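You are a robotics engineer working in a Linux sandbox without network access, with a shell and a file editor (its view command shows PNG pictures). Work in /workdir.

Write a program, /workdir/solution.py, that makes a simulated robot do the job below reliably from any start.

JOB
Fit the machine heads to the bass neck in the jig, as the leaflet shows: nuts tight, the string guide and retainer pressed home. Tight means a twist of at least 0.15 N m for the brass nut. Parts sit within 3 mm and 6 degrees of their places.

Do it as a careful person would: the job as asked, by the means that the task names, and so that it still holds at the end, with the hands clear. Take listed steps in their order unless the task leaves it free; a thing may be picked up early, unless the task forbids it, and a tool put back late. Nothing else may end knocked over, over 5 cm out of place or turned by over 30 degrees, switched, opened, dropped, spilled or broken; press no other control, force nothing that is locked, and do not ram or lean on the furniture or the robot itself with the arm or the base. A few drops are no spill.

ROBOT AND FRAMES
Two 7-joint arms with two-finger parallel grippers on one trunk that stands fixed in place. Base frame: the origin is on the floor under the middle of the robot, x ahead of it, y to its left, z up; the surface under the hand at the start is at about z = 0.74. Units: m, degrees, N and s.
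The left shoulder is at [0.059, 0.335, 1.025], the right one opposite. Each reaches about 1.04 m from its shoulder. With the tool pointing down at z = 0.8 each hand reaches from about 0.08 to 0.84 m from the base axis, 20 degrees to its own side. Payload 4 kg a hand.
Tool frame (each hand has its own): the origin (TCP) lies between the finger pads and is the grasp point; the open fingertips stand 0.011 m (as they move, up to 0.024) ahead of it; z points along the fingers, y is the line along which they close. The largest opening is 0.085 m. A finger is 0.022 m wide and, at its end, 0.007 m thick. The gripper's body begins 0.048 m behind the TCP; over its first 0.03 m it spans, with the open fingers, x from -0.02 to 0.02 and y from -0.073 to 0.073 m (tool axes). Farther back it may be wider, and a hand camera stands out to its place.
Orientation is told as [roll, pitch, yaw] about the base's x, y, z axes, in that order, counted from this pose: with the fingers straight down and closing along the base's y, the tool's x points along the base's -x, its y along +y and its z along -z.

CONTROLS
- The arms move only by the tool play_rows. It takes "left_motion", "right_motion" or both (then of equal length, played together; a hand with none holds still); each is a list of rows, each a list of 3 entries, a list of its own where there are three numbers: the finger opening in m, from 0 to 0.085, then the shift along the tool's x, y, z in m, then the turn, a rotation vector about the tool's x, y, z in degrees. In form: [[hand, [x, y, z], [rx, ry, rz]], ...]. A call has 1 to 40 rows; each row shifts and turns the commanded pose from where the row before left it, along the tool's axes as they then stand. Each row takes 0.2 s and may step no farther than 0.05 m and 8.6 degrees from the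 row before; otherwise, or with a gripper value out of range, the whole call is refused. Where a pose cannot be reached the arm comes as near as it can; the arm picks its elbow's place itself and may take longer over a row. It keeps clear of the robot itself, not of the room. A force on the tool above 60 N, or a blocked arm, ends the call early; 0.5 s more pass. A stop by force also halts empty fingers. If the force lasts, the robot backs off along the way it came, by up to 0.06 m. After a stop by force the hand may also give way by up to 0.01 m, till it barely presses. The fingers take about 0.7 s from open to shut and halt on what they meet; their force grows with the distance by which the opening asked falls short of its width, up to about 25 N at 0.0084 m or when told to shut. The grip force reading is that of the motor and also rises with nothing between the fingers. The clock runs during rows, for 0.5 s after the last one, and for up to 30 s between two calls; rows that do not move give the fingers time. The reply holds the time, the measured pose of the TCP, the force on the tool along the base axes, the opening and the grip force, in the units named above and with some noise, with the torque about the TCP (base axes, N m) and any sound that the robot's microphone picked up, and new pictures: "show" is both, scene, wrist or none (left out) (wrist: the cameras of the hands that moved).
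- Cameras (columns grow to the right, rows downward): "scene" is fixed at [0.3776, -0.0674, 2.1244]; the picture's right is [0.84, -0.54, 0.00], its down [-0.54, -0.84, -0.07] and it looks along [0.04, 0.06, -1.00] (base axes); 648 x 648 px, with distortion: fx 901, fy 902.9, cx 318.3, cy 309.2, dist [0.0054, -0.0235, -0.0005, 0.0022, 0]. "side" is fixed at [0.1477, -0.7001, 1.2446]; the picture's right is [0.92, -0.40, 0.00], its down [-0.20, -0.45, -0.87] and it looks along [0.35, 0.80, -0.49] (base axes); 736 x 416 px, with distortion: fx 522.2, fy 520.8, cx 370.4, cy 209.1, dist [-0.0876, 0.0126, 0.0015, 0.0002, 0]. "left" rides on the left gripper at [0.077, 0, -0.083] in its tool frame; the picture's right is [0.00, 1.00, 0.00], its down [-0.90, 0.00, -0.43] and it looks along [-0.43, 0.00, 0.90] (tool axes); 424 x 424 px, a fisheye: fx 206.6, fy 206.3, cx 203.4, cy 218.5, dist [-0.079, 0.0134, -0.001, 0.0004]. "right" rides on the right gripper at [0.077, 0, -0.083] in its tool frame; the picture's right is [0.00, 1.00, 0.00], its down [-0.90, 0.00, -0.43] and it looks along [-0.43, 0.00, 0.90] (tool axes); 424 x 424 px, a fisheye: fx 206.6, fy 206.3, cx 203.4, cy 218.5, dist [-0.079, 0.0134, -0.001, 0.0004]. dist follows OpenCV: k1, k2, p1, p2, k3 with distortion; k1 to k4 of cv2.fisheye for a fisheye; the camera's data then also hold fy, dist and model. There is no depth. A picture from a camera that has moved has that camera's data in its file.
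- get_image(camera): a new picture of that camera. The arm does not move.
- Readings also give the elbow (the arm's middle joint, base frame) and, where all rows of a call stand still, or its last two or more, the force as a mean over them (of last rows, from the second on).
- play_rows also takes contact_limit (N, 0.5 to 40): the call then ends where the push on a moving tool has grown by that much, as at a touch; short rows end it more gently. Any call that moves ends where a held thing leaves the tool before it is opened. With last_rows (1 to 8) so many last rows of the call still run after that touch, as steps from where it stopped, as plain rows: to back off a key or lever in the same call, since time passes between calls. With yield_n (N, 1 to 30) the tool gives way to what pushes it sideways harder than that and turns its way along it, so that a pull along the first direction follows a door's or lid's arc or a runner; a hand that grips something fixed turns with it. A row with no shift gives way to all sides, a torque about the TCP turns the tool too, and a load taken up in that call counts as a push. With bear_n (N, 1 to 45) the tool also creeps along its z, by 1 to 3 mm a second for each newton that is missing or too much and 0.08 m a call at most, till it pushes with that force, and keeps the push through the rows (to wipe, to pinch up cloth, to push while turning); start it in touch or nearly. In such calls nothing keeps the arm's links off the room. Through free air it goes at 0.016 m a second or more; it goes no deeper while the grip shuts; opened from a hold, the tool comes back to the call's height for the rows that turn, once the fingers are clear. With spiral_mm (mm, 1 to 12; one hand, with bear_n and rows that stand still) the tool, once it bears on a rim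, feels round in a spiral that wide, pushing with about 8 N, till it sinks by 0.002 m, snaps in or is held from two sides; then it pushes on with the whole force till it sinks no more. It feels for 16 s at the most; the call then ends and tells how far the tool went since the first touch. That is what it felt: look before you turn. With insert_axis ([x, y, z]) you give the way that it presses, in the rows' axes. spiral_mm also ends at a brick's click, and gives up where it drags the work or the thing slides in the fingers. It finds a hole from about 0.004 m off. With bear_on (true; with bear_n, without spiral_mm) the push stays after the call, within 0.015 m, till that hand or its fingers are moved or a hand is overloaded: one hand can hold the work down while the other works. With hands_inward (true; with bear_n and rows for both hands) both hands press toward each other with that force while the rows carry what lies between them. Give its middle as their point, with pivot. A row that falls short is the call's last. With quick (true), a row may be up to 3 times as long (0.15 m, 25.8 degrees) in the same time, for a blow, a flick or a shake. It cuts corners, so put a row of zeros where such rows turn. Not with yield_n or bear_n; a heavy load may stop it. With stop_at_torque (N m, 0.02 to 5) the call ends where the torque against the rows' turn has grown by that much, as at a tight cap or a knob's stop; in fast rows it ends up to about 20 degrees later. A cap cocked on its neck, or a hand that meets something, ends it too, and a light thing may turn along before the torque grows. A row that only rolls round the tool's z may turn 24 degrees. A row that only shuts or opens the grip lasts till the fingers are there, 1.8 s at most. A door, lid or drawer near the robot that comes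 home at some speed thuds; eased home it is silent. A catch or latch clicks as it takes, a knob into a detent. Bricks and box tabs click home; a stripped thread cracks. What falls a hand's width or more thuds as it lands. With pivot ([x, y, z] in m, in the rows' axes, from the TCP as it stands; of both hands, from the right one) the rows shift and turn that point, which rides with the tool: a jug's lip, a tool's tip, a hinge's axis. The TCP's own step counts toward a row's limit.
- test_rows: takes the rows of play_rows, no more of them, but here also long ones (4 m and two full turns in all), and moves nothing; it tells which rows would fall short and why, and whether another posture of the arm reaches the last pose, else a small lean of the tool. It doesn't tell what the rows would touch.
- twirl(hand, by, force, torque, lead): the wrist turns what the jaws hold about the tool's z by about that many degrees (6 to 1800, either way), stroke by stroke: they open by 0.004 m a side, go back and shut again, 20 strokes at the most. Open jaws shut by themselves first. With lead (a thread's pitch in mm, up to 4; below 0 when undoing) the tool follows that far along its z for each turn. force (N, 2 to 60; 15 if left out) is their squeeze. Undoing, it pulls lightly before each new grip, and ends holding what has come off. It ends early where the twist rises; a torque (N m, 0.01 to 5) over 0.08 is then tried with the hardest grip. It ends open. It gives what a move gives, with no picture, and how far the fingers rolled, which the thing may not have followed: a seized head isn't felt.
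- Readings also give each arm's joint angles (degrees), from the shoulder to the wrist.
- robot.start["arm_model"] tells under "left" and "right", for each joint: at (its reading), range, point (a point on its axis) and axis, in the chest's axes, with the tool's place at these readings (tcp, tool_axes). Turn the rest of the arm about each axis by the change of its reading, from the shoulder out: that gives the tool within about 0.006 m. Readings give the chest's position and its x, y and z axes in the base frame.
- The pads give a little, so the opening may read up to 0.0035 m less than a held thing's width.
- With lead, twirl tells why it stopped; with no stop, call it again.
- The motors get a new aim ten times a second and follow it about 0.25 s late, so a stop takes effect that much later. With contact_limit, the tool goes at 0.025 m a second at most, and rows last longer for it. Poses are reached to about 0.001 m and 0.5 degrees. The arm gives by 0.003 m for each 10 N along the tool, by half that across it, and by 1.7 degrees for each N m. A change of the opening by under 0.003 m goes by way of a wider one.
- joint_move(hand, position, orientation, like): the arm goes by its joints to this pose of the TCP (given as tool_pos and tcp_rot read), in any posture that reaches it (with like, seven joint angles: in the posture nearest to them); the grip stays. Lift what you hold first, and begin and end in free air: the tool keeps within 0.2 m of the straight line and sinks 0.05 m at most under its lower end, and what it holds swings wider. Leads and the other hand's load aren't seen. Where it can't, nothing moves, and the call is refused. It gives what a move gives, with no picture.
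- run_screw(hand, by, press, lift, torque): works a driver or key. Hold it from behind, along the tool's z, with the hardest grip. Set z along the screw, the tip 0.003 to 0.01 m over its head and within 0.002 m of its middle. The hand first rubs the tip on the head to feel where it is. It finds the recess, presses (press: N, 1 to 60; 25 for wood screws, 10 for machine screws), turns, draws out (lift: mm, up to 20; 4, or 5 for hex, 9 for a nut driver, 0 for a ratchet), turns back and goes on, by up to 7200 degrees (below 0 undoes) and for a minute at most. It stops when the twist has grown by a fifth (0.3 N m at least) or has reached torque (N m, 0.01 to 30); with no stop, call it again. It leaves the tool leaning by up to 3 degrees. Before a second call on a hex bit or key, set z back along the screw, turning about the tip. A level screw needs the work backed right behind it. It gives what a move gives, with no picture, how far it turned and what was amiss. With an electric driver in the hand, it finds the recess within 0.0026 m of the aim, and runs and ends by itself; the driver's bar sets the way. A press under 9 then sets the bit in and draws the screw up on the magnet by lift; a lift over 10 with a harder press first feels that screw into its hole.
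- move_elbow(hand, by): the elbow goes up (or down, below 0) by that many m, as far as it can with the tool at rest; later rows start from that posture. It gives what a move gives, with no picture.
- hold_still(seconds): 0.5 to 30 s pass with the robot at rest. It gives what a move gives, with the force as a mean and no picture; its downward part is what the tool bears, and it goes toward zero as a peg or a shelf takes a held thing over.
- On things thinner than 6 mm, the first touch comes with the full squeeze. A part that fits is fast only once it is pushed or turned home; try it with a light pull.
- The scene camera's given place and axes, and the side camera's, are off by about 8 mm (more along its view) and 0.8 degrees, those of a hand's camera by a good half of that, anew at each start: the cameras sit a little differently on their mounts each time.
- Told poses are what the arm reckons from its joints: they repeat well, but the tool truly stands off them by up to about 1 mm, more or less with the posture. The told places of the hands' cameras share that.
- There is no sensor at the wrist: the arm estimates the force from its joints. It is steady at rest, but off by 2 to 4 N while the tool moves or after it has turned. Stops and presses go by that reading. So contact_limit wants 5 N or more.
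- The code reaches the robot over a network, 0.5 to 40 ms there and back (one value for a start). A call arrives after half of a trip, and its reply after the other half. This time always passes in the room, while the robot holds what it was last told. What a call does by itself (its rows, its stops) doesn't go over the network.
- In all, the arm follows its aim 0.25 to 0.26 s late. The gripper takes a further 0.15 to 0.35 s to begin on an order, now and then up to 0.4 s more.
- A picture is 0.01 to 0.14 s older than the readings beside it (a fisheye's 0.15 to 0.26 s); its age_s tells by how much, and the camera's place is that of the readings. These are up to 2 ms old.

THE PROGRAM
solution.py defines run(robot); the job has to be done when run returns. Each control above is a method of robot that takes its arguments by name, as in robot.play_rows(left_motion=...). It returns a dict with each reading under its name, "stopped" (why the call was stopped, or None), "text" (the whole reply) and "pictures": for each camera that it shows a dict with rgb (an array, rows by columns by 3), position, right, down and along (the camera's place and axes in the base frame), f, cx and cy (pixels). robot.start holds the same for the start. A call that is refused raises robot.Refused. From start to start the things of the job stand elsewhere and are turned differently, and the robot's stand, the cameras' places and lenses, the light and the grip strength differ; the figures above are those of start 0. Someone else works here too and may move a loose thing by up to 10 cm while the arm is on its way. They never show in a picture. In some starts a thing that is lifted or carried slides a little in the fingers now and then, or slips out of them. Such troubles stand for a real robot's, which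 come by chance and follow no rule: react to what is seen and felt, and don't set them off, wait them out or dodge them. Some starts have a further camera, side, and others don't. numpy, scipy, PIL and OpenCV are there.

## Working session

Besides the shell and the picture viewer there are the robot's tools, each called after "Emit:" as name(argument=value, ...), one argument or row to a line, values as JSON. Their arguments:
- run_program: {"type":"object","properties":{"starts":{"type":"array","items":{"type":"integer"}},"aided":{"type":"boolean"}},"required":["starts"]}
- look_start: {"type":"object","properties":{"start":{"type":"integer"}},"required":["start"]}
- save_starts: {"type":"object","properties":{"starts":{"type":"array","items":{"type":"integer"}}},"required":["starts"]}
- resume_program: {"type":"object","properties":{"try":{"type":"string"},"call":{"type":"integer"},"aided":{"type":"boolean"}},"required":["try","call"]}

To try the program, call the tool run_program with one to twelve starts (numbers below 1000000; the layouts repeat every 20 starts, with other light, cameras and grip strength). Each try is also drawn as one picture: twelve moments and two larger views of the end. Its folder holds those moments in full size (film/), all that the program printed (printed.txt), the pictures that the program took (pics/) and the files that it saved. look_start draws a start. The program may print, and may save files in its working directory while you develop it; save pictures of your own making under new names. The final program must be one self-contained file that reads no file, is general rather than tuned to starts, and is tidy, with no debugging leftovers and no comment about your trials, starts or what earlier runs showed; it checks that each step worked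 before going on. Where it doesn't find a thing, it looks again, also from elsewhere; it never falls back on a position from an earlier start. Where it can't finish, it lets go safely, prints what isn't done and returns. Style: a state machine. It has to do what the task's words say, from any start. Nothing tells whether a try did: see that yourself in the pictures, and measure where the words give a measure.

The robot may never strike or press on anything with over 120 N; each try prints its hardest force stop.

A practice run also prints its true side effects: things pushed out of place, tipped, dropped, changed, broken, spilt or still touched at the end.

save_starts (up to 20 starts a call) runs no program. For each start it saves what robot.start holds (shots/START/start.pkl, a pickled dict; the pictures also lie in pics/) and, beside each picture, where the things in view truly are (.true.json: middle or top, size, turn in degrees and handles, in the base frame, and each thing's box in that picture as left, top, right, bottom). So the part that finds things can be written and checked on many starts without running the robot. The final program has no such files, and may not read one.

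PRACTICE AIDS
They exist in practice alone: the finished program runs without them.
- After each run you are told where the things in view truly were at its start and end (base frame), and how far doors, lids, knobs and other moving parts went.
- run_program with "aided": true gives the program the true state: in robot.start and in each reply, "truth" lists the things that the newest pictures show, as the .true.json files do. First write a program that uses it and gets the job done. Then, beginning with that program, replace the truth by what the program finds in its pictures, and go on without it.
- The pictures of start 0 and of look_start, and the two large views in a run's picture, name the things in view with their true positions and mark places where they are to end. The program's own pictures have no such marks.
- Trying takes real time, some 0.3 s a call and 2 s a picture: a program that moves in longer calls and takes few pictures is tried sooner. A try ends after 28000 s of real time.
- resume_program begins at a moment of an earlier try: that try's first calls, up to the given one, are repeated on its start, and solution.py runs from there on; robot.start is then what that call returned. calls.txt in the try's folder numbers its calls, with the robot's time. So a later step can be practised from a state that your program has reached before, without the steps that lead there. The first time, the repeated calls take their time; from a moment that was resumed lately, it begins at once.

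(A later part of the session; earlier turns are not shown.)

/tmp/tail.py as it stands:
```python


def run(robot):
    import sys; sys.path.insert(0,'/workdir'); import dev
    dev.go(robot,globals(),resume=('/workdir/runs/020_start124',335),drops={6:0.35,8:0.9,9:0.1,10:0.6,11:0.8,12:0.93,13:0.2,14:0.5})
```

```bash
cd /workdir && ls && wc -l src/*.py && cat build.sh mk.sh
```

```text
__pycache__
ba.py
ba0.py
ba1.py
br.sh
build.sh
c1.py
c2.py
cam0.py
carries.py
cl.sh
core.py
dev.py
ed.py
ev.sh
ex
j1.py
j2.py
j3.py
j4.py
lg.sh
m1.py
mk.sh
mont.py
off.py
pics
rt.py
runs
sh.py
shots
smoke.py
solution.py
src
src_old
start0
t1.py
t2.py
t3.py
t4.py
t5.py
t6.py
t7.py
t8.py
top.py
tr.py
track.py
tv.py
tw.py
two.sh
v
xlib.py
z1.py
z2.py
z3.py
   95 src/10_base.py
   91 src/15_shape.py
  143 src/20_view.py
  118 src/25_kinds.py
   81 src/30_fit.py
  189 src/35_find.py
  171 src/40_bench.py
  203 src/50_arm.py
  288 src/60_plan.py
  517 src/70_job.py
 1896 total
#!/bin/bash
# build.sh [experiment.py] : core + optional dev tail
cd /workdir; cat src/*.py > core.py; cat core.py $1 > solution.py; python3 -c "import solution" 
#!/bin/bash
# mk.sh "python args for dev.go": build with a dev tail
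cat > /tmp/tail.py <<EE


def run(robot):
    import sys; sys.path.insert(0,'/workdir'); import dev
    dev.go(robot,globals(),$1)
EE
./build.sh /tmp/tail.py
```

```bash
cd /workdir && cat src/60_plan.py
```

```text
# ---------------------------------------------------------------- how the parts are handled

@dataclass
class Grip:
    """A way to hold a part: a point of it, the hand's yaws about it, the width there, how far the
    fingertips may reach past the point (best first) and the gap on each side of the open fingers.
    The point may lie `sides` off the middle of the pads. Fingers that have touched down rise by `ease`
    before they close to `squeeze` less than the width. The part may be tilted by up to `most_tilt`."""
    point: tuple
    yaws: range
    width: float
    bites: tuple
    gap: float
    cost: float = 0.0
    sides: tuple = (0, -4, 4, -8, 8)
    pitches: tuple = tuple(range(-180, 180, 15))
    ease: float = 0.7
    squeeze: float = SQUEEZE
    most_tilt: float = 180.0


@dataclass
class Handling:
    """A part first meets its seat `entry` mm over it, may be let go `slack` mm over it, and fits it at
    `seat_yaws`. It goes there straight from a tilt of up to `direct_tilt`, and when set down it comes to
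    rest upright from a tilt of up to `righting_tilt`."""
    grips: list
    entry: float
    slack: float
    seat_yaws: range
    direct_tilt: float
    righting_tilt: float


# The rounded fingertips ride over a washer that lies flat, unless they bear on their corners and squeeze gently.
CORNER_PINCH = Grip((0, 0, 1), range(0, 360, 15), 24, (0.7,), 5.5, cost=5, sides=(-10.5, 10.5),
                    pitches=(14, -14, 25, -25, 35, -35, 48, -48), ease=-2.5, squeeze=4.5, most_tilt=8)
LOW_PINCH = Grip((0, 0, 1), range(0, 360, 15), 24, (2.2,), 5.5, cost=1.5, ease=-2.5, squeeze=4.5)
HANDLING = {
    HEAD: Handling([Grip((0, 0, 11), range(0, 360, 180), 28, (4.5, 3), 8),
                    Grip((0, 0, 30), range(0, 360, 15), 13.6, (8, 4), 8, cost=2)], 5, 3.5, range(1), 12, 16),
    NECK: Handling([Grip((x, 0, 15), range(0, 360, 180), 47.5, (11, 8), 12, abs(x - 188) / 10, pitches=(0,))
                    for x in (188, 170, 206)], 43.5, 3.5, range(1), 30, 5),
    WASHER: Handling([Grip((0, 0, 1), range(0, 360, 15), 24.8, (5, 3.5), 5.5), LOW_PINCH, CORNER_PINCH],
                     28.5, 7.5, range(0, 360, 30), 50, 60),
    NUT: Handling([Grip((0, 0, 4), range(30, 360, 60), 21, (4.5, 2.6, 1, -1.5), 6.5),
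                   Grip((0, 0, 4), range(0, 360, 60), 24, (4.5, 2.6, 1, -1.5), 6.5, cost=2)],
                  27, 9.5, range(0, 360, 30), 12, 45),
    GUIDE: Handling([Grip((0, 0, 7), range(90, 360, 180), 5.3, (3.5,), 8),
                     Grip((0, 0, 6.5), range(0, 360, 180), 44, (3, 2.2), 7, cost=2),
                     Grip((0, 0, 6.5), range(0, 360, 180), 44, (2.2,), 7, cost=3, sides=(-9.3, 9.3), ease=0)],
                    6, 3.8, range(0, 360, 180), 12, 17),
    RETAINER: Handling([Grip((0, 0, 16), range(0, 360, 15), 16.8, (4.2, 2.6), 6.5)],
                       8, 6.9, range(0, 360, 30), 100, 100),
}


@dataclass
class Pick:
    """`grasp` is the hand's pose in the part's frame."""
    cost: float
    arm: Arm
    grasp: np.ndarray
    grip: Grip
    opening: float


@dataclass
class Move:
    cost: float
    pick: Pick
    target: np.ndarray


# ---------------------------------------------------------------- planning

CLEAR_HEIGHT = 82.0
MOST_LEAN = 62.0
MOST_COST = 22.0


class Planner:
    """Chooses hand poses that the arms can reach and that keep clear of what is on the bench."""

    def __init__(self, bench):
        self.bench = bench
        self.tried_picks = []

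    def tried_before(self, part):
        """How often a hand has already come for the part where it lies now."""
        return sum(part.distance(apply(hand, [(0, 0, -20)]))[0] < 8 for hand in self.tried_picks)

    def room(self, hand, opening, things):
        """The least distance of the gripper from the bench top, the wall and some things."""
        gripper = gripper_shape(round(opening))
        points, own = apply(hand, gripper.points), inverse(hand)
        room = min([points[:, 2].min()] + [LEAFLET.shape.high[0] - apply(inverse(leaflet.place), points)[:, 0].max()
                                           for leaflet in self.bench.all(LEAFLET)])
        for thing in things:
            distance = thing.distance(points).min()
            if 0 < distance < 30:
                distance = min(distance, gripper.distance(apply(own @ thing.place, thing.kind.shape.points)).min())
            room = min(room, distance - (3 if thing.kind is LEAFLET else 0))
            if room <= 0:
                break
        return room

    def crowding(self, pick, part, others):
        """The cost of coming down on a part and closing the fingers; infinite if something is in the way."""
        hand, room = part.place @ pick.grasp, np.inf
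        for height, opening in [(2, pick.opening), (2, pick.grip.width), (14, pick.opening), (30, pick.opening)]:
            room = min(room, self.room(raised(hand, height), opening, others + [part] * (opening > pick.grip.width)))
            if room < 1.8:
                return np.inf
        return 1.5 * max(0, 3.3 - room) + self.clutter_cost(hand, pick.opening)

    def clutter_cost(self, hand, opening):
        points = apply(hand, gripper_shape(round(opening)).points)
        clutter = self.bench.read(self.bench.clutter, points)
        return np.max(clutter * (clutter > points[:, 2] + 2)) / 8

    @staticmethod
    def awkwardness(arm, hand):
        strain = max(arm.strain(hand), arm.strain(at_height(hand, max(hand[2, 3], CLEAR_HEIGHT + 35))))
        return strain + tilt_of(hand) / 15 + max(0, -arm.side * hand[1, 3]) / 250

    def picks(self, part, arms):
        """All ways to take hold of a part that an arm can reach, cheapest first; the first arm is preferred."""
        picks = []
        grips = [grip for grip in HANDLING[part.kind].grips if tilt_of(part.place) <= grip.most_tilt]
        for grip, arm in product(grips, arms):
            for yaw, pitch in product(grip.yaws, grip.pitches):
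                centred = pose(*grip.point, yaw, pitch)
                hand = part.place @ centred @ pose(z=tip_depth(grip.width))
                cost = self.awkwardness(arm, hand) if tilt_of(hand) < MOST_LEAN else np.inf
                if cost > MOST_COST:
                    continue
                cost += grip.cost + 0.6 * arms.index(arm) + abs(arm.posture(hand)[2] - arm.posture(arm.aim)[2]) / 400
                cost += sum(1.5 for tried in self.tried_picks
                            if apart(tried, hand) < 20 and np.linalg.norm(change_between(tried, hand)) < 20)
                for bite, side, narrow in product(grip.bites, grip.sides, (False, True)):
                    off_centre = abs(side) - abs(grip.sides[0])
                    extra = 0.4 * (grip.bites[0] - bite) + 0.2 * off_centre + 0.03 * off_centre ** 2 + 0.8 * narrow
                    grasp = centred @ frame(np.eye(3), (side, 0, tip_depth(grip.width) - bite))
                    picks.append(Pick(cost + extra, arm, grasp, grip, grip.width + grip.gap * (2 - narrow)))
        return sorted(picks, key=lambda pick: pick.cost)

    def best_move(self, part, arms, targets):
        """The cheapest way to take a part to one of the poses that `targets` gives, with costs, for a pick."""
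        best = Move(MOST_COST, None, None)
        around = self.bench.near(part.middle, 170 + part.kind.shape.radius, part)
        for pick in self.picks(part, arms):
            if pick.cost >= best.cost:
                break
            so_far = pick.cost + self.crowding(pick, part, around)
            if so_far >= best.cost:
                continue
            moves = []
            for cost, target in targets(pick):
                spin = abs(pick.arm.posture(target @ pick.grasp)[2] - pick.arm.posture(part.place @ pick.grasp)[2])
                if part.kind.small or spin < 120:
                    cost += so_far + self.awkwardness(pick.arm, target @ pick.grasp) + spin / 400
                    moves.append(Move(cost, pick, target))
            for move in sorted(moves, key=lambda move: move.cost):
                if move.cost < best.cost:
                    others = self.bench.near(move.target[:3, 3], 170 + part.kind.shape.radius, part)
                    move.cost += self.crowding(pick, Thing(part.kind, move.target), others)
                    best = min(best, move, key=lambda move: move.cost)
        return best if best.pick else None

    def move_to_seat(self, part, arms, seat):
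        """The move's target is the pose over the seat at which the part may be let go."""
        handling = HANDLING[part.kind]
        if tilt_of(part.place) > handling.direct_tilt:
            return None
        targets = [(0, seat @ pose(z=handling.slack, yaw=yaw)) for yaw in handling.seat_yaws]
        return self.best_move(part, arms, lambda pick: targets)

    def move_aside(self, part, arms, reserved):
        """A move that sets a part down on a free spot away from the reserved places: upright if it can be
        done, else as it lies, with its top toward the side from which a leaning hand can right it."""
        spot = self.bench.free_spot(part, reserved)
        most_tilt = max(HANDLING[part.kind].righting_tilt, tilt_of(part.place) - 65)
        swing = wrap(self.open_side(part, spot, arms) - np.degrees(np.arctan2(*part.place[1::-1, 2])))

        def on_spot(place):
            points = apply(place, part.kind.shape.points)
            return pose(*spot - apply(place, part.kind.shape.middle)[:2], -points[:, 2].min()) @ place

        def targets(pick):
            for yaw, pitch in product((30, 90, 150), np.arange(-60, 61, 7.5)):
                place = pose(yaw=yaw * pick.arm.side, pitch=pitch) @ inverse(pick.grasp)
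                for fall in (0, 2.5, 5) if tilt_of(place) < most_tilt else ():
                    yield 2.5 * (tilt_of(place) / most_tilt) ** 2 + fall / 2, raised(on_spot(place), fall)
            if np.linalg.norm(spot - part.middle[:2]) > 50 or abs(swing) > 25:
                yield 13, on_spot(pose(yaw=swing) @ part.place)

        return self.best_move(part, arms, targets)

    def open_side(self, part, spot, arms):
        """The direction in which a hand over a spot can lean with most ease."""
        others = self.bench.near((*spot, 0), 250, part)

        def cost(yaw):
            hand = pose(*spot, 12, yaw + 180, -55) @ pose(z=tip_depth(30), yaw=180)
            return (min(self.awkwardness(arm, hand) for arm in arms) + self.clutter_cost(hand, 50)
                    + 10 * (self.room(hand, 50, others) < 2))

        return min(range(0, 360, 30), key=cost)

    def shift_neck(self, neck, arms, reserved):
        """A move that slides the neck along its cradle, off the reserved places."""
        others = reserved + [thing for thing in self.bench.things if thing.kind.small and neck.gap_to(thing) > 6]
        places = [(abs(shift) / 20, neck.place @ pose(shift)) for shift in (20, -20, 35, -35, 50, -50, 70, -70)]
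        targets = [(cost, place) for cost, place in places if all(Thing(NECK, place).gap_to(other) > 6 for other in others)]
        return self.best_move(neck, arms, lambda pick: targets)

    def pick_cost(self, part, arms, others):
        least = MOST_COST
        for pick in self.picks(part, arms):
            if pick.cost < least:
                least = min(least, pick.cost + self.crowding(pick, part, others))
        return least

    def hindrance(self, part, arms, loose):
        """The loose part, if any, without which this one would be much easier to get at."""
        around = self.bench.near(part.middle, 170 + part.kind.shape.radius, part)
        costs = {None: self.pick_cost(part, arms, around) - 2}
        for thing in around:
            if thing in loose and thing.gap_to(part) < 50:
                costs[thing] = self.pick_cost(part, arms, [other for other in around if other is not thing])
        return min(costs, key=costs.get)

    def way_out(self, part):
        """The shortest level shift after which a part can be lifted past whatever hangs over it."""
        points = apply(part.place, part.kind.shape.points)
        column = np.concatenate([points + (0, 0, height) for height in range(3, 60, 8)])
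        others = self.bench.near(part.middle, 60 + part.kind.shape.radius, part)
        shifts = [apply(pose(yaw=yaw), (length, 0, 0)) for length in (8, 16, 26, 40) for yaw in range(0, 360, 45)]
        for shift, gap in [(np.zeros(3), -1.5)] + [(shift, 2) for shift in shifts]:
            if all(other.distance(column + shift).min() > gap for other in others):
                return shift
        return np.zeros(3)

    @staticmethod
    def work_pose(arms, place, yaw, stroke=0.0):
        """The arm and the upright hand pose at a place, at the yaw give or take sixths of a turn, from which
        a clockwise stroke comes easiest."""
        options = []
        for arm, sixth in product(arms, range(6)):
            hands = [pose(*place[:3, 3], yaw + 60 * sixth - turned) for turned in np.linspace(0, stroke, 13)]
            winding = np.array([arm.posture(hand)[2] for hand in hands])
            cost = max(arm.strain(raised(hand, 20)) for hand in hands) + np.abs(winding - 165).max() / 100
            options.append((cost + 0.6 * arms.index(arm), arm, hands[0]))
        return min(options, key=lambda option: option[0])[1:]

    def viewpoints(self, arm, point, sides, height, yaw=None, others=()):
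        """Hand poses that put the camera at a height over a point and to its sides, near a yaw if possible."""
        wanted = yaw_of(arm.aim) if yaw is None else yaw
        options = []
        for yaw, pitch, lift in product(wanted + np.arange(-180, 180, 20), (0, -20, -40), (0, 40, 90)):
            hands = [pose(*point[:2], height + lift, yaw) @ pose(2.5 * pitch - 25, side, 0, 0, pitch)
                     @ pose(*-CAMERA_IN_HAND) for side in sides]
            cost = max(map(arm.strain, hands)) + abs(yaw - wanted) / 90 - pitch / 15 + lift / 25
            cost += sum(2 * self.bench.behind_neck(apply(hand, CAMERA_IN_HAND), point) for hand in hands)
            options.append((cost, [at_height(hand, max(hand[2, 3], CLEAR_HEIGHT + 25)) for hand in hands]))
        obstacles = self.bench.all(LEAFLET) + list(others)
        for cost, hands in sorted(options, key=lambda option: option[0]):
            if cost < np.inf and all(self.room(hand, WIDE_OPEN, obstacles) > 15 for hand in hands):
                return sorted(hands, key=lambda hand: apart(hand, arm.aim))
        return []

    def route(self, arm, goal, load=()):
        """Poses that lead up, over the parts and round the leaflet, and down to the goal. `load` are points
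        of a held part in the hand's frame."""
        points = np.concatenate([gripper_shape(round(arm.opening)).points, gripper_shape(WIDE_OPEN).points, *load])[::3]
        straight = [arm.aim] + arm.path(arm.aim, goal, 20)
        height = CLEAR_HEIGHT - min(apply(at_height(hand, 0), points)[:, 2].min() for hand in straight)
        detours = product(range(0, 301, 30), (0, 50, 100, 160), (len(straight) // 2, 0, -1))
        for lift, pull, where in sorted(detours, key=lambda detour: 3 * detour[0] + detour[1]):
            corners = [arm.aim] + [pose(-pull) @ straight[where]] * (pull > 0) + [goal]
            corners = [at_height(hand, max(hand[2, 3], height + lift)) for hand in corners]
            swept = np.concatenate([apply(hand, points) for leg in zip(corners, corners[1:]) for hand in arm.path(*leg, 20)])
            if all(leaflet.distance(swept).min() > 12 for leaflet in self.bench.all(LEAFLET)):
                return corners + [goal]
        raise Setback("there is no way past the leaflet")
```

```bash
cd /workdir && cat src/70_job.py
```

```text
# ---------------------------------------------------------------- the job

@dataclass(eq=False)
class Seat:
    """Where a part belongs, in the frame of the jig or of the neck."""
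    kind: Kind
    base: Kind
    offset: np.ndarray
    part: Thing = None
    fastened: bool = False
    done: bool = False
    tries: int = 0


def seats_in_order():
    return ([Seat(HEAD, JIG, pose(x, y, PLATE_TOP, 90 * np.sign(y))) for x, y in POSTS]
            + [Seat(NECK, JIG, pose(z=PLATE_TOP + GEARBOX_HEIGHT))]
            + [Seat(WASHER, NECK, pose(x, y, HEADSTOCK_TOP)) for x, y in POSTS]
            + [Seat(NUT, NECK, pose(x, y, HEADSTOCK_TOP + 1.5)) for x, y in POSTS]
            + [Seat(GUIDE, NECK, pose(SLOT_X, 0, 19)), Seat(RETAINER, NECK, pose(PIN_HOLE_X, 0, 7))])


class State(Enum):
    CHOOSE = auto()
    ORIENT = auto()
    CALIBRATE = auto()
    SURVEY = auto()
    SEARCH = auto()
    LOCATE = auto()
    PLAN = auto()
    PICK = auto()
    SET_ASIDE = auto()
    FIT = auto()
    CHECK = auto()
    TIGHTEN = auto()
    PRESS = auto()
    RECOVER = auto()
    FINISH = auto()
    END = auto()


SMALL_KINDS = (HEAD, GUIDE, WASHER, NUT, RETAINER)
FASTENING = {NUT: State.TIGHTEN, GUIDE: State.PRESS, RETAINER: State.PRESS}
SURE_SCORE = {JIG: 0.15, LEAFLET: 0.12, BOARD: 0.15, NECK: 0.2, HEAD: 0.2, WASHER: 0.3, NUT: 0.22, GUIDE: 0.28,
              RETAINER: 0.22}
SEATED_SCORE = 0.11
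MOST_TRIES = 18
NUT_WIDTH = 21.0
NUT_OPENING = 33.0
TIGHT_TWIST = 0.15
STROKE = 240.0
PRESS_FORCE = 32.0
PROBES = [(0, 0)] + [apply(pose(yaw=yaw), (reach, 0, 0))[:2]
                     for reach, yaws in ((1.1, (0, 180, 90, 270)), (2.2, range(0, 360, 45))) for yaw in yaws]


class Assembly:
    """The state machine. Each state is the method of its name and gives the next state."""

    def __init__(self, robot):
        self.rig = Rig(robot)
        self.arms = [Arm(self.rig, "right"), Arm(self.rig, "left")]
        self.bench = Bench()
        self.planner = Planner(self.bench)
        self.seats = seats_in_order()
        self.seat = self.seats[0]
        self.surveys = []
        self.part = None
        self.obstacle = None
        self.clearing = False
        self.move = None
        self.grasp = None
        self.setbacks_in_a_row = 0

    def run(self):
        state = State.CHOOSE
        while state is not State.END:
            try:
                state = getattr(self, state.name.lower())()
                self.setbacks_in_a_row = 0
            except (Setback, self.rig.robot.Refused) as setback:
                print(f"{state.name.lower()}: {setback}")
                self.setbacks_in_a_row += 1
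                state = State.RECOVER if self.setbacks_in_a_row < 5 else State.FINISH

    # What is known

    def place_of(self, seat):
        return self.bench.one(seat.base).place @ seat.offset

    def loose_parts(self):
        seated = [seat.part for seat in self.seats]
        return [thing for thing in self.bench.things if thing.kind in HANDLING and thing not in seated]

    def missing(self, kind):
        return sum(seat.kind is kind for seat in self.seats) - len(self.bench.all(kind))

    def is_sure(self, kind, sighting):
        """Whether a sighting is good enough to act on; each fruitless survey lowers the bar."""
        return sighting.score > SURE_SCORE[kind] * 0.87 ** self.surveys[1:].count(kind)

    def reserved(self):
        return [Thing(seat.kind, self.place_of(seat)) for seat in self.seats if seat.base is JIG and not seat.part]

    def forget(self, thing):
        self.bench.things = [other for other in self.bench.things if other is not thing]

    def in_the_way(self, thing):
        """Whether a loose part lies where the present one is to go, or would be hard to get at afterwards."""
        fitted = Thing(self.seat.kind, self.place_of(self.seat))
        gap = thing.gap_to(fitted)
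        if not thing.kind.small:
            return gap < 4
        if gap > 25 or self.seat.base is NECK and thing.middle[2] < fitted.place[2, 3]:
            return False
        others = [other for other in self.bench.near(thing.middle, 170, thing) if other.kind is not NECK]
        before, after = (self.planner.pick_cost(thing, self.arms, around) for around in (others, others + [fitted]))
        return gap < 2 or after > before + 1.5

    # Moving and looking

    @property
    def arm(self):
        return self.arms[0]

    def use(self, arm):
        """Make an arm the working one and get the other out of its way."""
        self.arms.sort(key=lambda other: other is not arm)
        self.arms[1].park()
        return arm

    def travel(self, arm, goal, opening):
        """Take an empty hand to a goal; its fingers move only once they are clear of everything."""
        first, *rest = self.planner.route(arm, goal)
        if first[2, 3] > arm.aim[2, 3] + 10:
            arm.move(first)
        arm.move(*rest, opening=opening)

    def carry(self, goal):
        load = apply(inverse(self.grasp), self.part.kind.shape.points)
        self.arm.move(*self.planner.route(self.arm, goal, [load]), stride=25 if self.part.kind.small else 15)
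        self.confirm_hold()

    def confirm_hold(self):
        if not self.arm.holds(self.move.pick.grip.width):
            raise Setback(f"the {self.part.kind.name} is not in the fingers")

    def let_go(self):
        self.part.place, self.grasp = self.arm.hand @ inverse(self.grasp), None
        self.arm.grip(self.move.pick.opening)
        self.withdraw()

    def withdraw(self):
        self.arm.rise(max(10, CLEAR_HEIGHT + 25 - self.arm.hand[2, 3]))

    def set_down(self, place):
        self.carry(raised(place @ self.grasp, 10))
        self.arm.feel_to(raised(place @ self.grasp, -3))
        self.let_go()

    def look_from(self, arm, hands):
        views = []
        for hand in hands:
            self.travel(arm, hand, WIDE_OPEN)
            views.append(arm.look())
        return views

    def look_at(self, point, sides=(-70, 70), height=190, yaw=None, arms=None):
        """Pictures of a place, by the working arm unless the place is well on the other's side."""
        for arm in arms or sorted(self.arms, key=lambda arm: arm.side * point[1] < -170):
            hands = self.planner.viewpoints(arm, point, sides, height, yaw)
            if hands:
                return self.without_leaflet(self.look_from(self.use(arm), hands))
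        return []

    def without_leaflet(self, views):
        for view, leaflet in product(views, self.bench.all(LEAFLET)):
            view.leave_out(leaflet)
        return views

    def refit(self, thing, views, spread, reach=3.0, about=None):
        """Correct a thing's pose if the pictures show it there; gives whether they do."""
        others = self.bench.near(thing.middle, 60 + thing.kind.marker.radius, thing)
        sighting = refine(thing.kind, thing.place, views, spread, reach, others, about)
        seen = sighting.match > 0.25 and (sighting.contrast > 0.3 or not thing.kind.small)
        if seen:
            thing.place = sighting.place
        return seen

    def add_large(self, kind, views):
        sighting = self.bench.find_large(kind, views)
        if self.is_sure(kind, sighting):
            self.bench.things.append(Thing(kind, sighting.place))

    # The states

    def choose(self):
        """Decide what comes next."""
        self.seat = next((seat for seat in self.seats if not seat.done), None)
        if self.seat is None or self.seat.tries >= MOST_TRIES:
            return State.FINISH
        self.seat.tries += 1
        kind = self.seat.kind
        if not self.bench.one(JIG):
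            return State.ORIENT
        if not all(arm.calibrated for arm in self.arms):
            return State.CALIBRATE
        if self.seat.part:
            self.part = self.seat.part
            return State.CHECK if self.seat.fastened else FASTENING[kind]
        loose = sorted(self.loose_parts(), key=lambda part: apart(part.place, self.place_of(self.seat)))
        self.part = next((part for part in loose if part.kind is kind), None)
        if self.part is None or kind is NECK and NECK not in self.surveys:
            return State.SURVEY if self.surveys.count(kind) < 5 else State.FINISH
        obstacles = [part for part in loose if part is not self.part and (part is self.obstacle or self.in_the_way(part))]
        self.part = self.obstacle if self.obstacle in obstacles else (obstacles + [self.part])[0]
        self.clearing, self.obstacle = bool(obstacles), None
        return State.LOCATE

    def orient(self):
        """Find the jig, and the leaflet behind it, from high above."""
        attempt = self.seat.tries - 1
        arm = self.use(self.arms[attempt > 0])
        x = 480 + 50 * wrap(attempt // 2, 3)
        views = self.look_from(arm, [pose(x, arm.side * y, 310, arm.side * 10, -8) for y in (300, 100, -90)])
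        self.bench.things.clear()
        self.add_large(JIG, views)
        self.add_large(LEAFLET, views)
        return State.CHOOSE

    def calibrate(self):
        """Learn how a camera sits on its hand from pictures taken all round the jig."""
        arm, jig = min(self.arms, key=lambda arm: arm.calibrated), self.bench.one(JIG)
        views = [view for yaw, side, height in ((0, 90, 240), (100, 65, 190), (200, 70, 220))
                 for view in self.look_at(jig.place[:3, 3], (-side, side), height, arm.side * yaw, [arm])]
        place, mount, match = fit_mount(views, jig.place, arm.mount)
        if len(views) < 3 or match < 0.3:
            self.forget(jig)
            raise Setback("the jig does not look right from nearby")
        jig.place, arm.mount, arm.calibrated = place, mount, True
        return State.CHOOSE

    def survey(self):
        """Go over the whole bench, from other places each time, and bring the list of parts up to date."""
        shift, yaw = 50 * wrap(len(self.surveys), 3), 20 + 45 * (len(self.surveys) % 4)
        self.surveys.append(self.seat.kind)
        views, origin = [], self.bench.one(JIG).place[:3, 3] + (shift / 2, shift, 0)
        for column, y in enumerate((280, 100, -80, -260, -440)[::self.arm.side]):
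            for x in (-130, 0, 130)[::(-1) ** column]:
                arm = max(self.arms, key=lambda arm: arm.side * (origin[1] + y))
                hands = self.planner.viewpoints(arm, origin + (x, y, 0), (0,), 230, arm.side * yaw)
                views += self.look_from(self.use(arm), hands)
        for leaflet in self.bench.all(LEAFLET):
            self.refit(leaflet, views, (8, 8, 0, 0, 0, 2), 8)
        self.take_stock(self.without_leaflet(views))
        return State.CHOOSE

    def take_stock(self, views):
        bench = self.bench
        if not bench.one(BOARD):
            self.add_large(BOARD, views)
            for board in bench.all(BOARD):
                board.place = max(board.place, board.place @ pose(yaw=180),
                                  key=lambda place: sum(contrast_of(WASHER, place @ rib, views) for rib in RIBS))
        for part in self.loose_parts():
            sighting = bench.locate(part.kind, views, part.middle, 8, part)
            part.place = sighting.place
            if sighting.score < LEAST_SCORE or part.kind is NECK and sighting.match < GOOD_MATCH:
                self.forget(part)
        if self.missing(NECK):
            self.add_large(NECK, views)
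        if bench.one(NECK) and not bench.one(CRADLE):
            bench.things.append(Thing(CRADLE, pose(*bench.one(NECK).place[:2, 3], 0, yaw_of(bench.one(NECK).place))))
        bench.chart(views)
        for kind in SMALL_KINDS:
            if self.missing(kind) > 0:
                bench.things += [Thing(kind, found.place) for found in bench.find_small(kind, views, self.missing(kind))]
        bench.chart(views)
        for kind in SMALL_KINDS:
            if not self.missing(kind) and kind not in bench.foreign:
                bench.note_foreign(kind, views)

    def search(self):
        """Look for the part all round the place where it was last."""
        kind, last = self.part.kind, self.part.middle
        self.forget(self.part)
        views = self.look_at(last, (-85, 85), 210)
        views += self.look_at(last, (-85, 85), 210, yaw_of(self.arm.aim) + 90 * self.arm.side)
        if kind is NECK:
            self.add_large(NECK, views)
            return State.CHOOSE
        found = [Thing(kind, sighting.place) for sighting in self.bench.find_small(kind, views, 1)
                 if self.is_sure(kind, sighting)]
        self.bench.things += found
        return State.CHOOSE if found else State.SURVEY

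    def locate(self):
        """Measure how the part lies now: from two sides, and from two more if it is a hard case."""
        part = self.part
        views = self.look_at(part.middle)
        sighting = self.bench.locate(part.kind, views, part.middle, 14, part)
        tilted = max(tilt_of(sighting.place), tilt_of(part.place)) > 5
        hard = tilted or self.planner.tried_before(part) or not self.is_sure(part.kind, sighting)
        if hard and part.kind.small and sighting.score > LEAST_SCORE:
            views += self.look_at(part.middle, yaw=yaw_of(self.arm.aim) + 90 * self.arm.side)
            sighting = self.bench.locate(part.kind, views, part.middle, 14, part)
        if not self.is_sure(part.kind, sighting):
            print(f"locate: the {part.kind.name} is not where it was seen")
            return State.SEARCH
        part.place = sighting.place
        return State.PLAN

    def plan(self):
        """Work out the way to the seat; failing that, or for a part in the way, to a free spot."""
        part, planner, seat = self.part, self.planner, self.place_of(self.seat)
        arms = [arm for arm in self.arms if part.kind.small or arm.side * part.place[1, 0] >= 0]
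        self.move = None if self.clearing else planner.move_to_seat(part, arms, seat)
        if self.move is None:
            self.clearing = True
            self.move = (planner.move_aside if part.kind.small else planner.shift_neck)(part, arms, self.reserved())
        if self.move is None or planner.tried_before(part) > 1:
            self.obstacle = planner.hindrance(part, arms, self.loose_parts())
        if self.move is None or self.obstacle:
            raise Setback(f"there is no room to take hold of the {part.kind.name}")
        return State.PICK

    def pick(self):
        """Take hold of the part, after a last look at it between the open fingers."""
        part, pick = self.part, self.move.pick
        arm = self.use(pick.arm)
        self.travel(arm, raised(part.place @ pick.grasp, 62 if part.kind is HEAD else 36), pick.opening)
        seen = self.refit(part, self.without_leaflet([arm.look()]), (0.7, 0.7, 0, 0, 0, 30 / part.kind.shape.radius))
        goal, confirmed = part.place @ pick.grasp, seen or self.planner.tried_before(part)
        self.planner.tried_picks.append(goal)
        if not confirmed:
            raise Setback(f"the {part.kind.name} is no longer between the fingers")
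        touch_down = self.planner.room(goal, pick.grip.width, self.bench.near(part.middle, 30, part)) < 1
        if arm.feel_to(raised(goal, 12), stride=5):
            raise Setback(f"the hand met something over the {part.kind.name}")
        arm.home_in(raised(goal, 12))
        if arm.feel_to(raised(goal, -5 * touch_down), stride=2):
            if arm.hand[2, 3] > goal[2, 3] + 3:
                raise Setback(f"the fingers met something beside the {part.kind.name}")
            arm.ease_off(pick.grip.ease)
        self.grasp = inverse(part.place) @ at_height(goal, arm.hand[2, 3])
        arm.grip(pick.grip.width - pick.grip.squeeze)
        self.confirm_hold()
        lifted = raised(arm.aim, 3)
        freed = pose(*self.planner.way_out(part)) @ lifted
        arm.move(lifted, freed, raised(freed, 15), stride=6)
        self.confirm_hold()
        return State.SET_ASIDE if self.clearing else State.FIT

    def set_aside(self):
        self.set_down(self.move.target)
        return State.SEARCH

    def fit(self):
        """Bring the part over its seat, see how both stand, and feel it in."""
        arm, part, seat, handling = self.arm, self.part, self.seat, HANDLING[self.part.kind]
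        turned = pose(yaw=yaw_of(self.move.target) - yaw_of(self.place_of(seat)))
        self.carry(raised(self.place_of(seat) @ turned @ self.grasp, handling.entry + 9))
        self.sight_over_seat()
        goal, height = self.place_of(seat) @ turned @ self.grasp, handling.entry + 4
        for probe in PROBES:
            aim = pose(*probe) @ goal
            arm.home_in(raised(aim, height))
            arm.feel_to(raised(aim, -2.5), stride=2)
            self.confirm_hold()
            height = arm.hand[2, 3] - goal[2, 3]
            if height < handling.slack:
                self.let_go()
                return State.CHECK
            arm.ease_off(2)
            height += 2
        raise Setback(f"the {part.kind.name} does not go into its seat")

    def sight_over_seat(self):
        """See how the part lies in the hand and where its seat is. The neck takes the other hand's camera."""
        (arm, helper), part, origin = self.arms, self.part, self.part.place
        place = arm.hand @ inverse(self.grasp)
        if part.kind.small:
            views, spread, reach = [arm.look()], (0.6, 0.4, 2, 1, 5, 1), 5
        else:
            gripper = Thing(Kind("gripper", gripper_shape(WIDE_OPEN), "black"), arm.hand)
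            hands = self.planner.viewpoints(helper, apply(place, (-50, 0, 0)), (-55, 55), 240, others=[gripper])
            views, spread, reach = self.look_from(helper, hands), (2, 1, 3, 1.5, 3, 1), 12
            helper.park()
        part.place = place
        grip_point = apply(arm.hand, (0, 0, 5 - tip_depth(arm.opening)))
        self.refit(part, self.without_leaflet(views), spread, reach, pose(*grip_point, yaw_of(arm.hand)))
        self.refit(self.bench.one(self.seat.base), views, (0.5, 0.5, 0, 0, 0, 0.1))
        self.grasp, part.place = inverse(part.place) @ arm.hand, origin

    def check(self):
        """Look whether the part sits in its seat."""
        seat, part, kind = self.seat, self.part, self.seat.kind
        views = self.look_at(apply(self.place_of(seat), kind.marker.middle))
        sighting = self.sight_in_seat(views)
        error = change_between(self.place_of(seat), sighting.place)
        unfastened = kind in FASTENING and not seat.fastened
        seat.part, seat.fastened = None, False
        if sighting.score < SEATED_SCORE:
            print(f"check: the {kind.name} is not in its seat")
            return State.SEARCH
        part.place = sighting.place
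        if np.hypot(*error[:2]) > 2.5 or error[2] > 2.2 + unfastened * HANDLING[kind].slack or tilt_of(part.place) > 6 + 8 * unfastened:
            raise Setback(f"the {kind.name} does not sit right")
        seat.part, seat.done = part, not unfastened
        return State.CHOOSE

    def sight_in_seat(self, views):
        kind, place = self.seat.kind, self.place_of(self.seat)
        heights = np.arange(0, HANDLING[kind].slack + 5, 3.3)
        guesses = [place @ pose(z=height, yaw=yaw) for height in heights for yaw in ((0, 20, 40) if kind is NUT else (0,))]
        return best_fit(kind, views, guesses, [place[2, 3]], self.bench.near(place[:3, 3], 90, self.part))

    def tighten(self):
        """Run the nut down stroke by stroke, then turn with the hardest grip till the twist is enough."""
        axis = raised(self.place_of(self.seat), tip_depth(NUT_OPENING))
        arm, start = self.planner.work_pose(self.arms, axis, yaw_of(self.part.place) + 30, STROKE)
        self.travel(self.use(arm), raised(start, 20), NUT_OPENING)
        self.refit(self.bench.one(NECK), self.without_leaflet([arm.look()]), (0.5, 0.5, 0, 0, 0, 0.1))
        start[:2, 3] = self.place_of(self.seat)[:2, 3]
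        arm.home_in(raised(start, 8))
        if not arm.feel_to(raised(start, -7), stride=1) or arm.hand[2, 3] > start[2, 3] + 2:
            raise Setback("the fingers do not find the headstock beside the nut")
        start = at_height(start, arm.hand[2, 3] + 2.8)
        self.run_down(start)
        self.seat.fastened = any(self.final_turn(start) >= TIGHT_TWIST for _ in range(3))
        self.withdraw()
        if not self.seat.fastened:
            raise Setback("the nut is not tight yet")
        return State.CHECK

    def run_down(self, start):
        """Turn the nut until it stands and the fingers ride over its corners."""
        arm = self.arm
        for stroke in range(16):
            sink = 2.0 if stroke < 3 else 0.7
            arm.home_in(raised(start, sink), tolerance=0.7)
            arm.grip(NUT_WIDTH - SQUEEZE)
            if not arm.holds(NUT_WIDTH + 1):
                break
            widths = []
            for angle in (STROKE - 40, 20, 20):
                arm.roll(angle, sink=sink * angle / STROKE)
                widths.append(arm.opening)
            arm.grip(NUT_OPENING)
            arm.roll(-STROKE, sink=-sink)
            if np.ptp(widths) > 0.9:
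                return
        self.seat.fastened = True
        raise Setback("the nut does not run down its thread")

    def final_turn(self, start):
        """Turn slowly till the nut's corners force the shut fingers apart; gives the twist that this took."""
        arm = self.arm
        arm.home_in(start)
        arm.grip(0)
        arm.roll(70, step=3)
        turned, least, twists = 70, arm.opening, [arm.twist]
        while turned < STROKE - 5 and not (least < NUT_WIDTH + 1 and arm.opening > least + 1.2):
            arm.roll(4, step=2)
            turned, least = turned + 4, min(least, arm.opening)
            twists.append(arm.twist)
        arm.grip(NUT_OPENING)
        twist = np.mean(sorted(twists[-5:])[-2:]) - arm.twist
        arm.roll(-turned)
        return twist

    def press(self):
        """Press the part home with the shut fingertips."""
        kind = self.seat.kind
        top = raised(self.place_of(self.seat), kind.shape.high[2] + tip_depth(0))
        arm, goal = self.planner.work_pose(self.arms, top, yaw_of(top) + 90)
        self.travel(self.use(arm), raised(goal, HANDLING[kind].slack + 12), 0)
        arm.home_in(raised(goal, HANDLING[kind].slack + 5))
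        arm.feel_to(raised(goal, -3))
        arm.press(PRESS_FORCE, rows=10)
        self.withdraw()
        self.seat.fastened = True
        return State.CHECK

    def recover(self):
        """Get the hand empty and clear: a held part goes back where it came from, or else straight down."""
        arm = self.arm
        if self.grasp is None:
            arm.grip(max(arm.asked_opening, arm.opening + 6))
            self.withdraw()
            return State.CHOOSE
        self.arms[1].park()
        arm.grip(arm.asked_opening)
        if not arm.holds(arm.opening):
            self.let_go()
        elif self.setbacks_in_a_row == 1 and apart(arm.hand, self.part.place @ self.grasp) > 5:
            self.set_down(self.part.place)
        else:
            arm.feel_to(at_height(arm.aim, 15), stride=3)
            self.let_go()
        at_seat = not self.clearing and apart(self.part.place, self.place_of(self.seat)) < 25
        return State.CHECK if at_seat else State.SEARCH

    def finish(self):
        """Take the hands clear and say what is left to do."""
        for arm in self.arms:
            try:
                arm.park()
            except (Setback, self.rig.robot.Refused) as setback:
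                print(f"finish: {setback}")
        left = [seat.kind.name for seat in self.seats if not seat.done]
        print(f"Not done: {', '.join(left)}." if left else "All parts are fitted.")
        return State.END


def run(robot):
    Assembly(robot).run()
```

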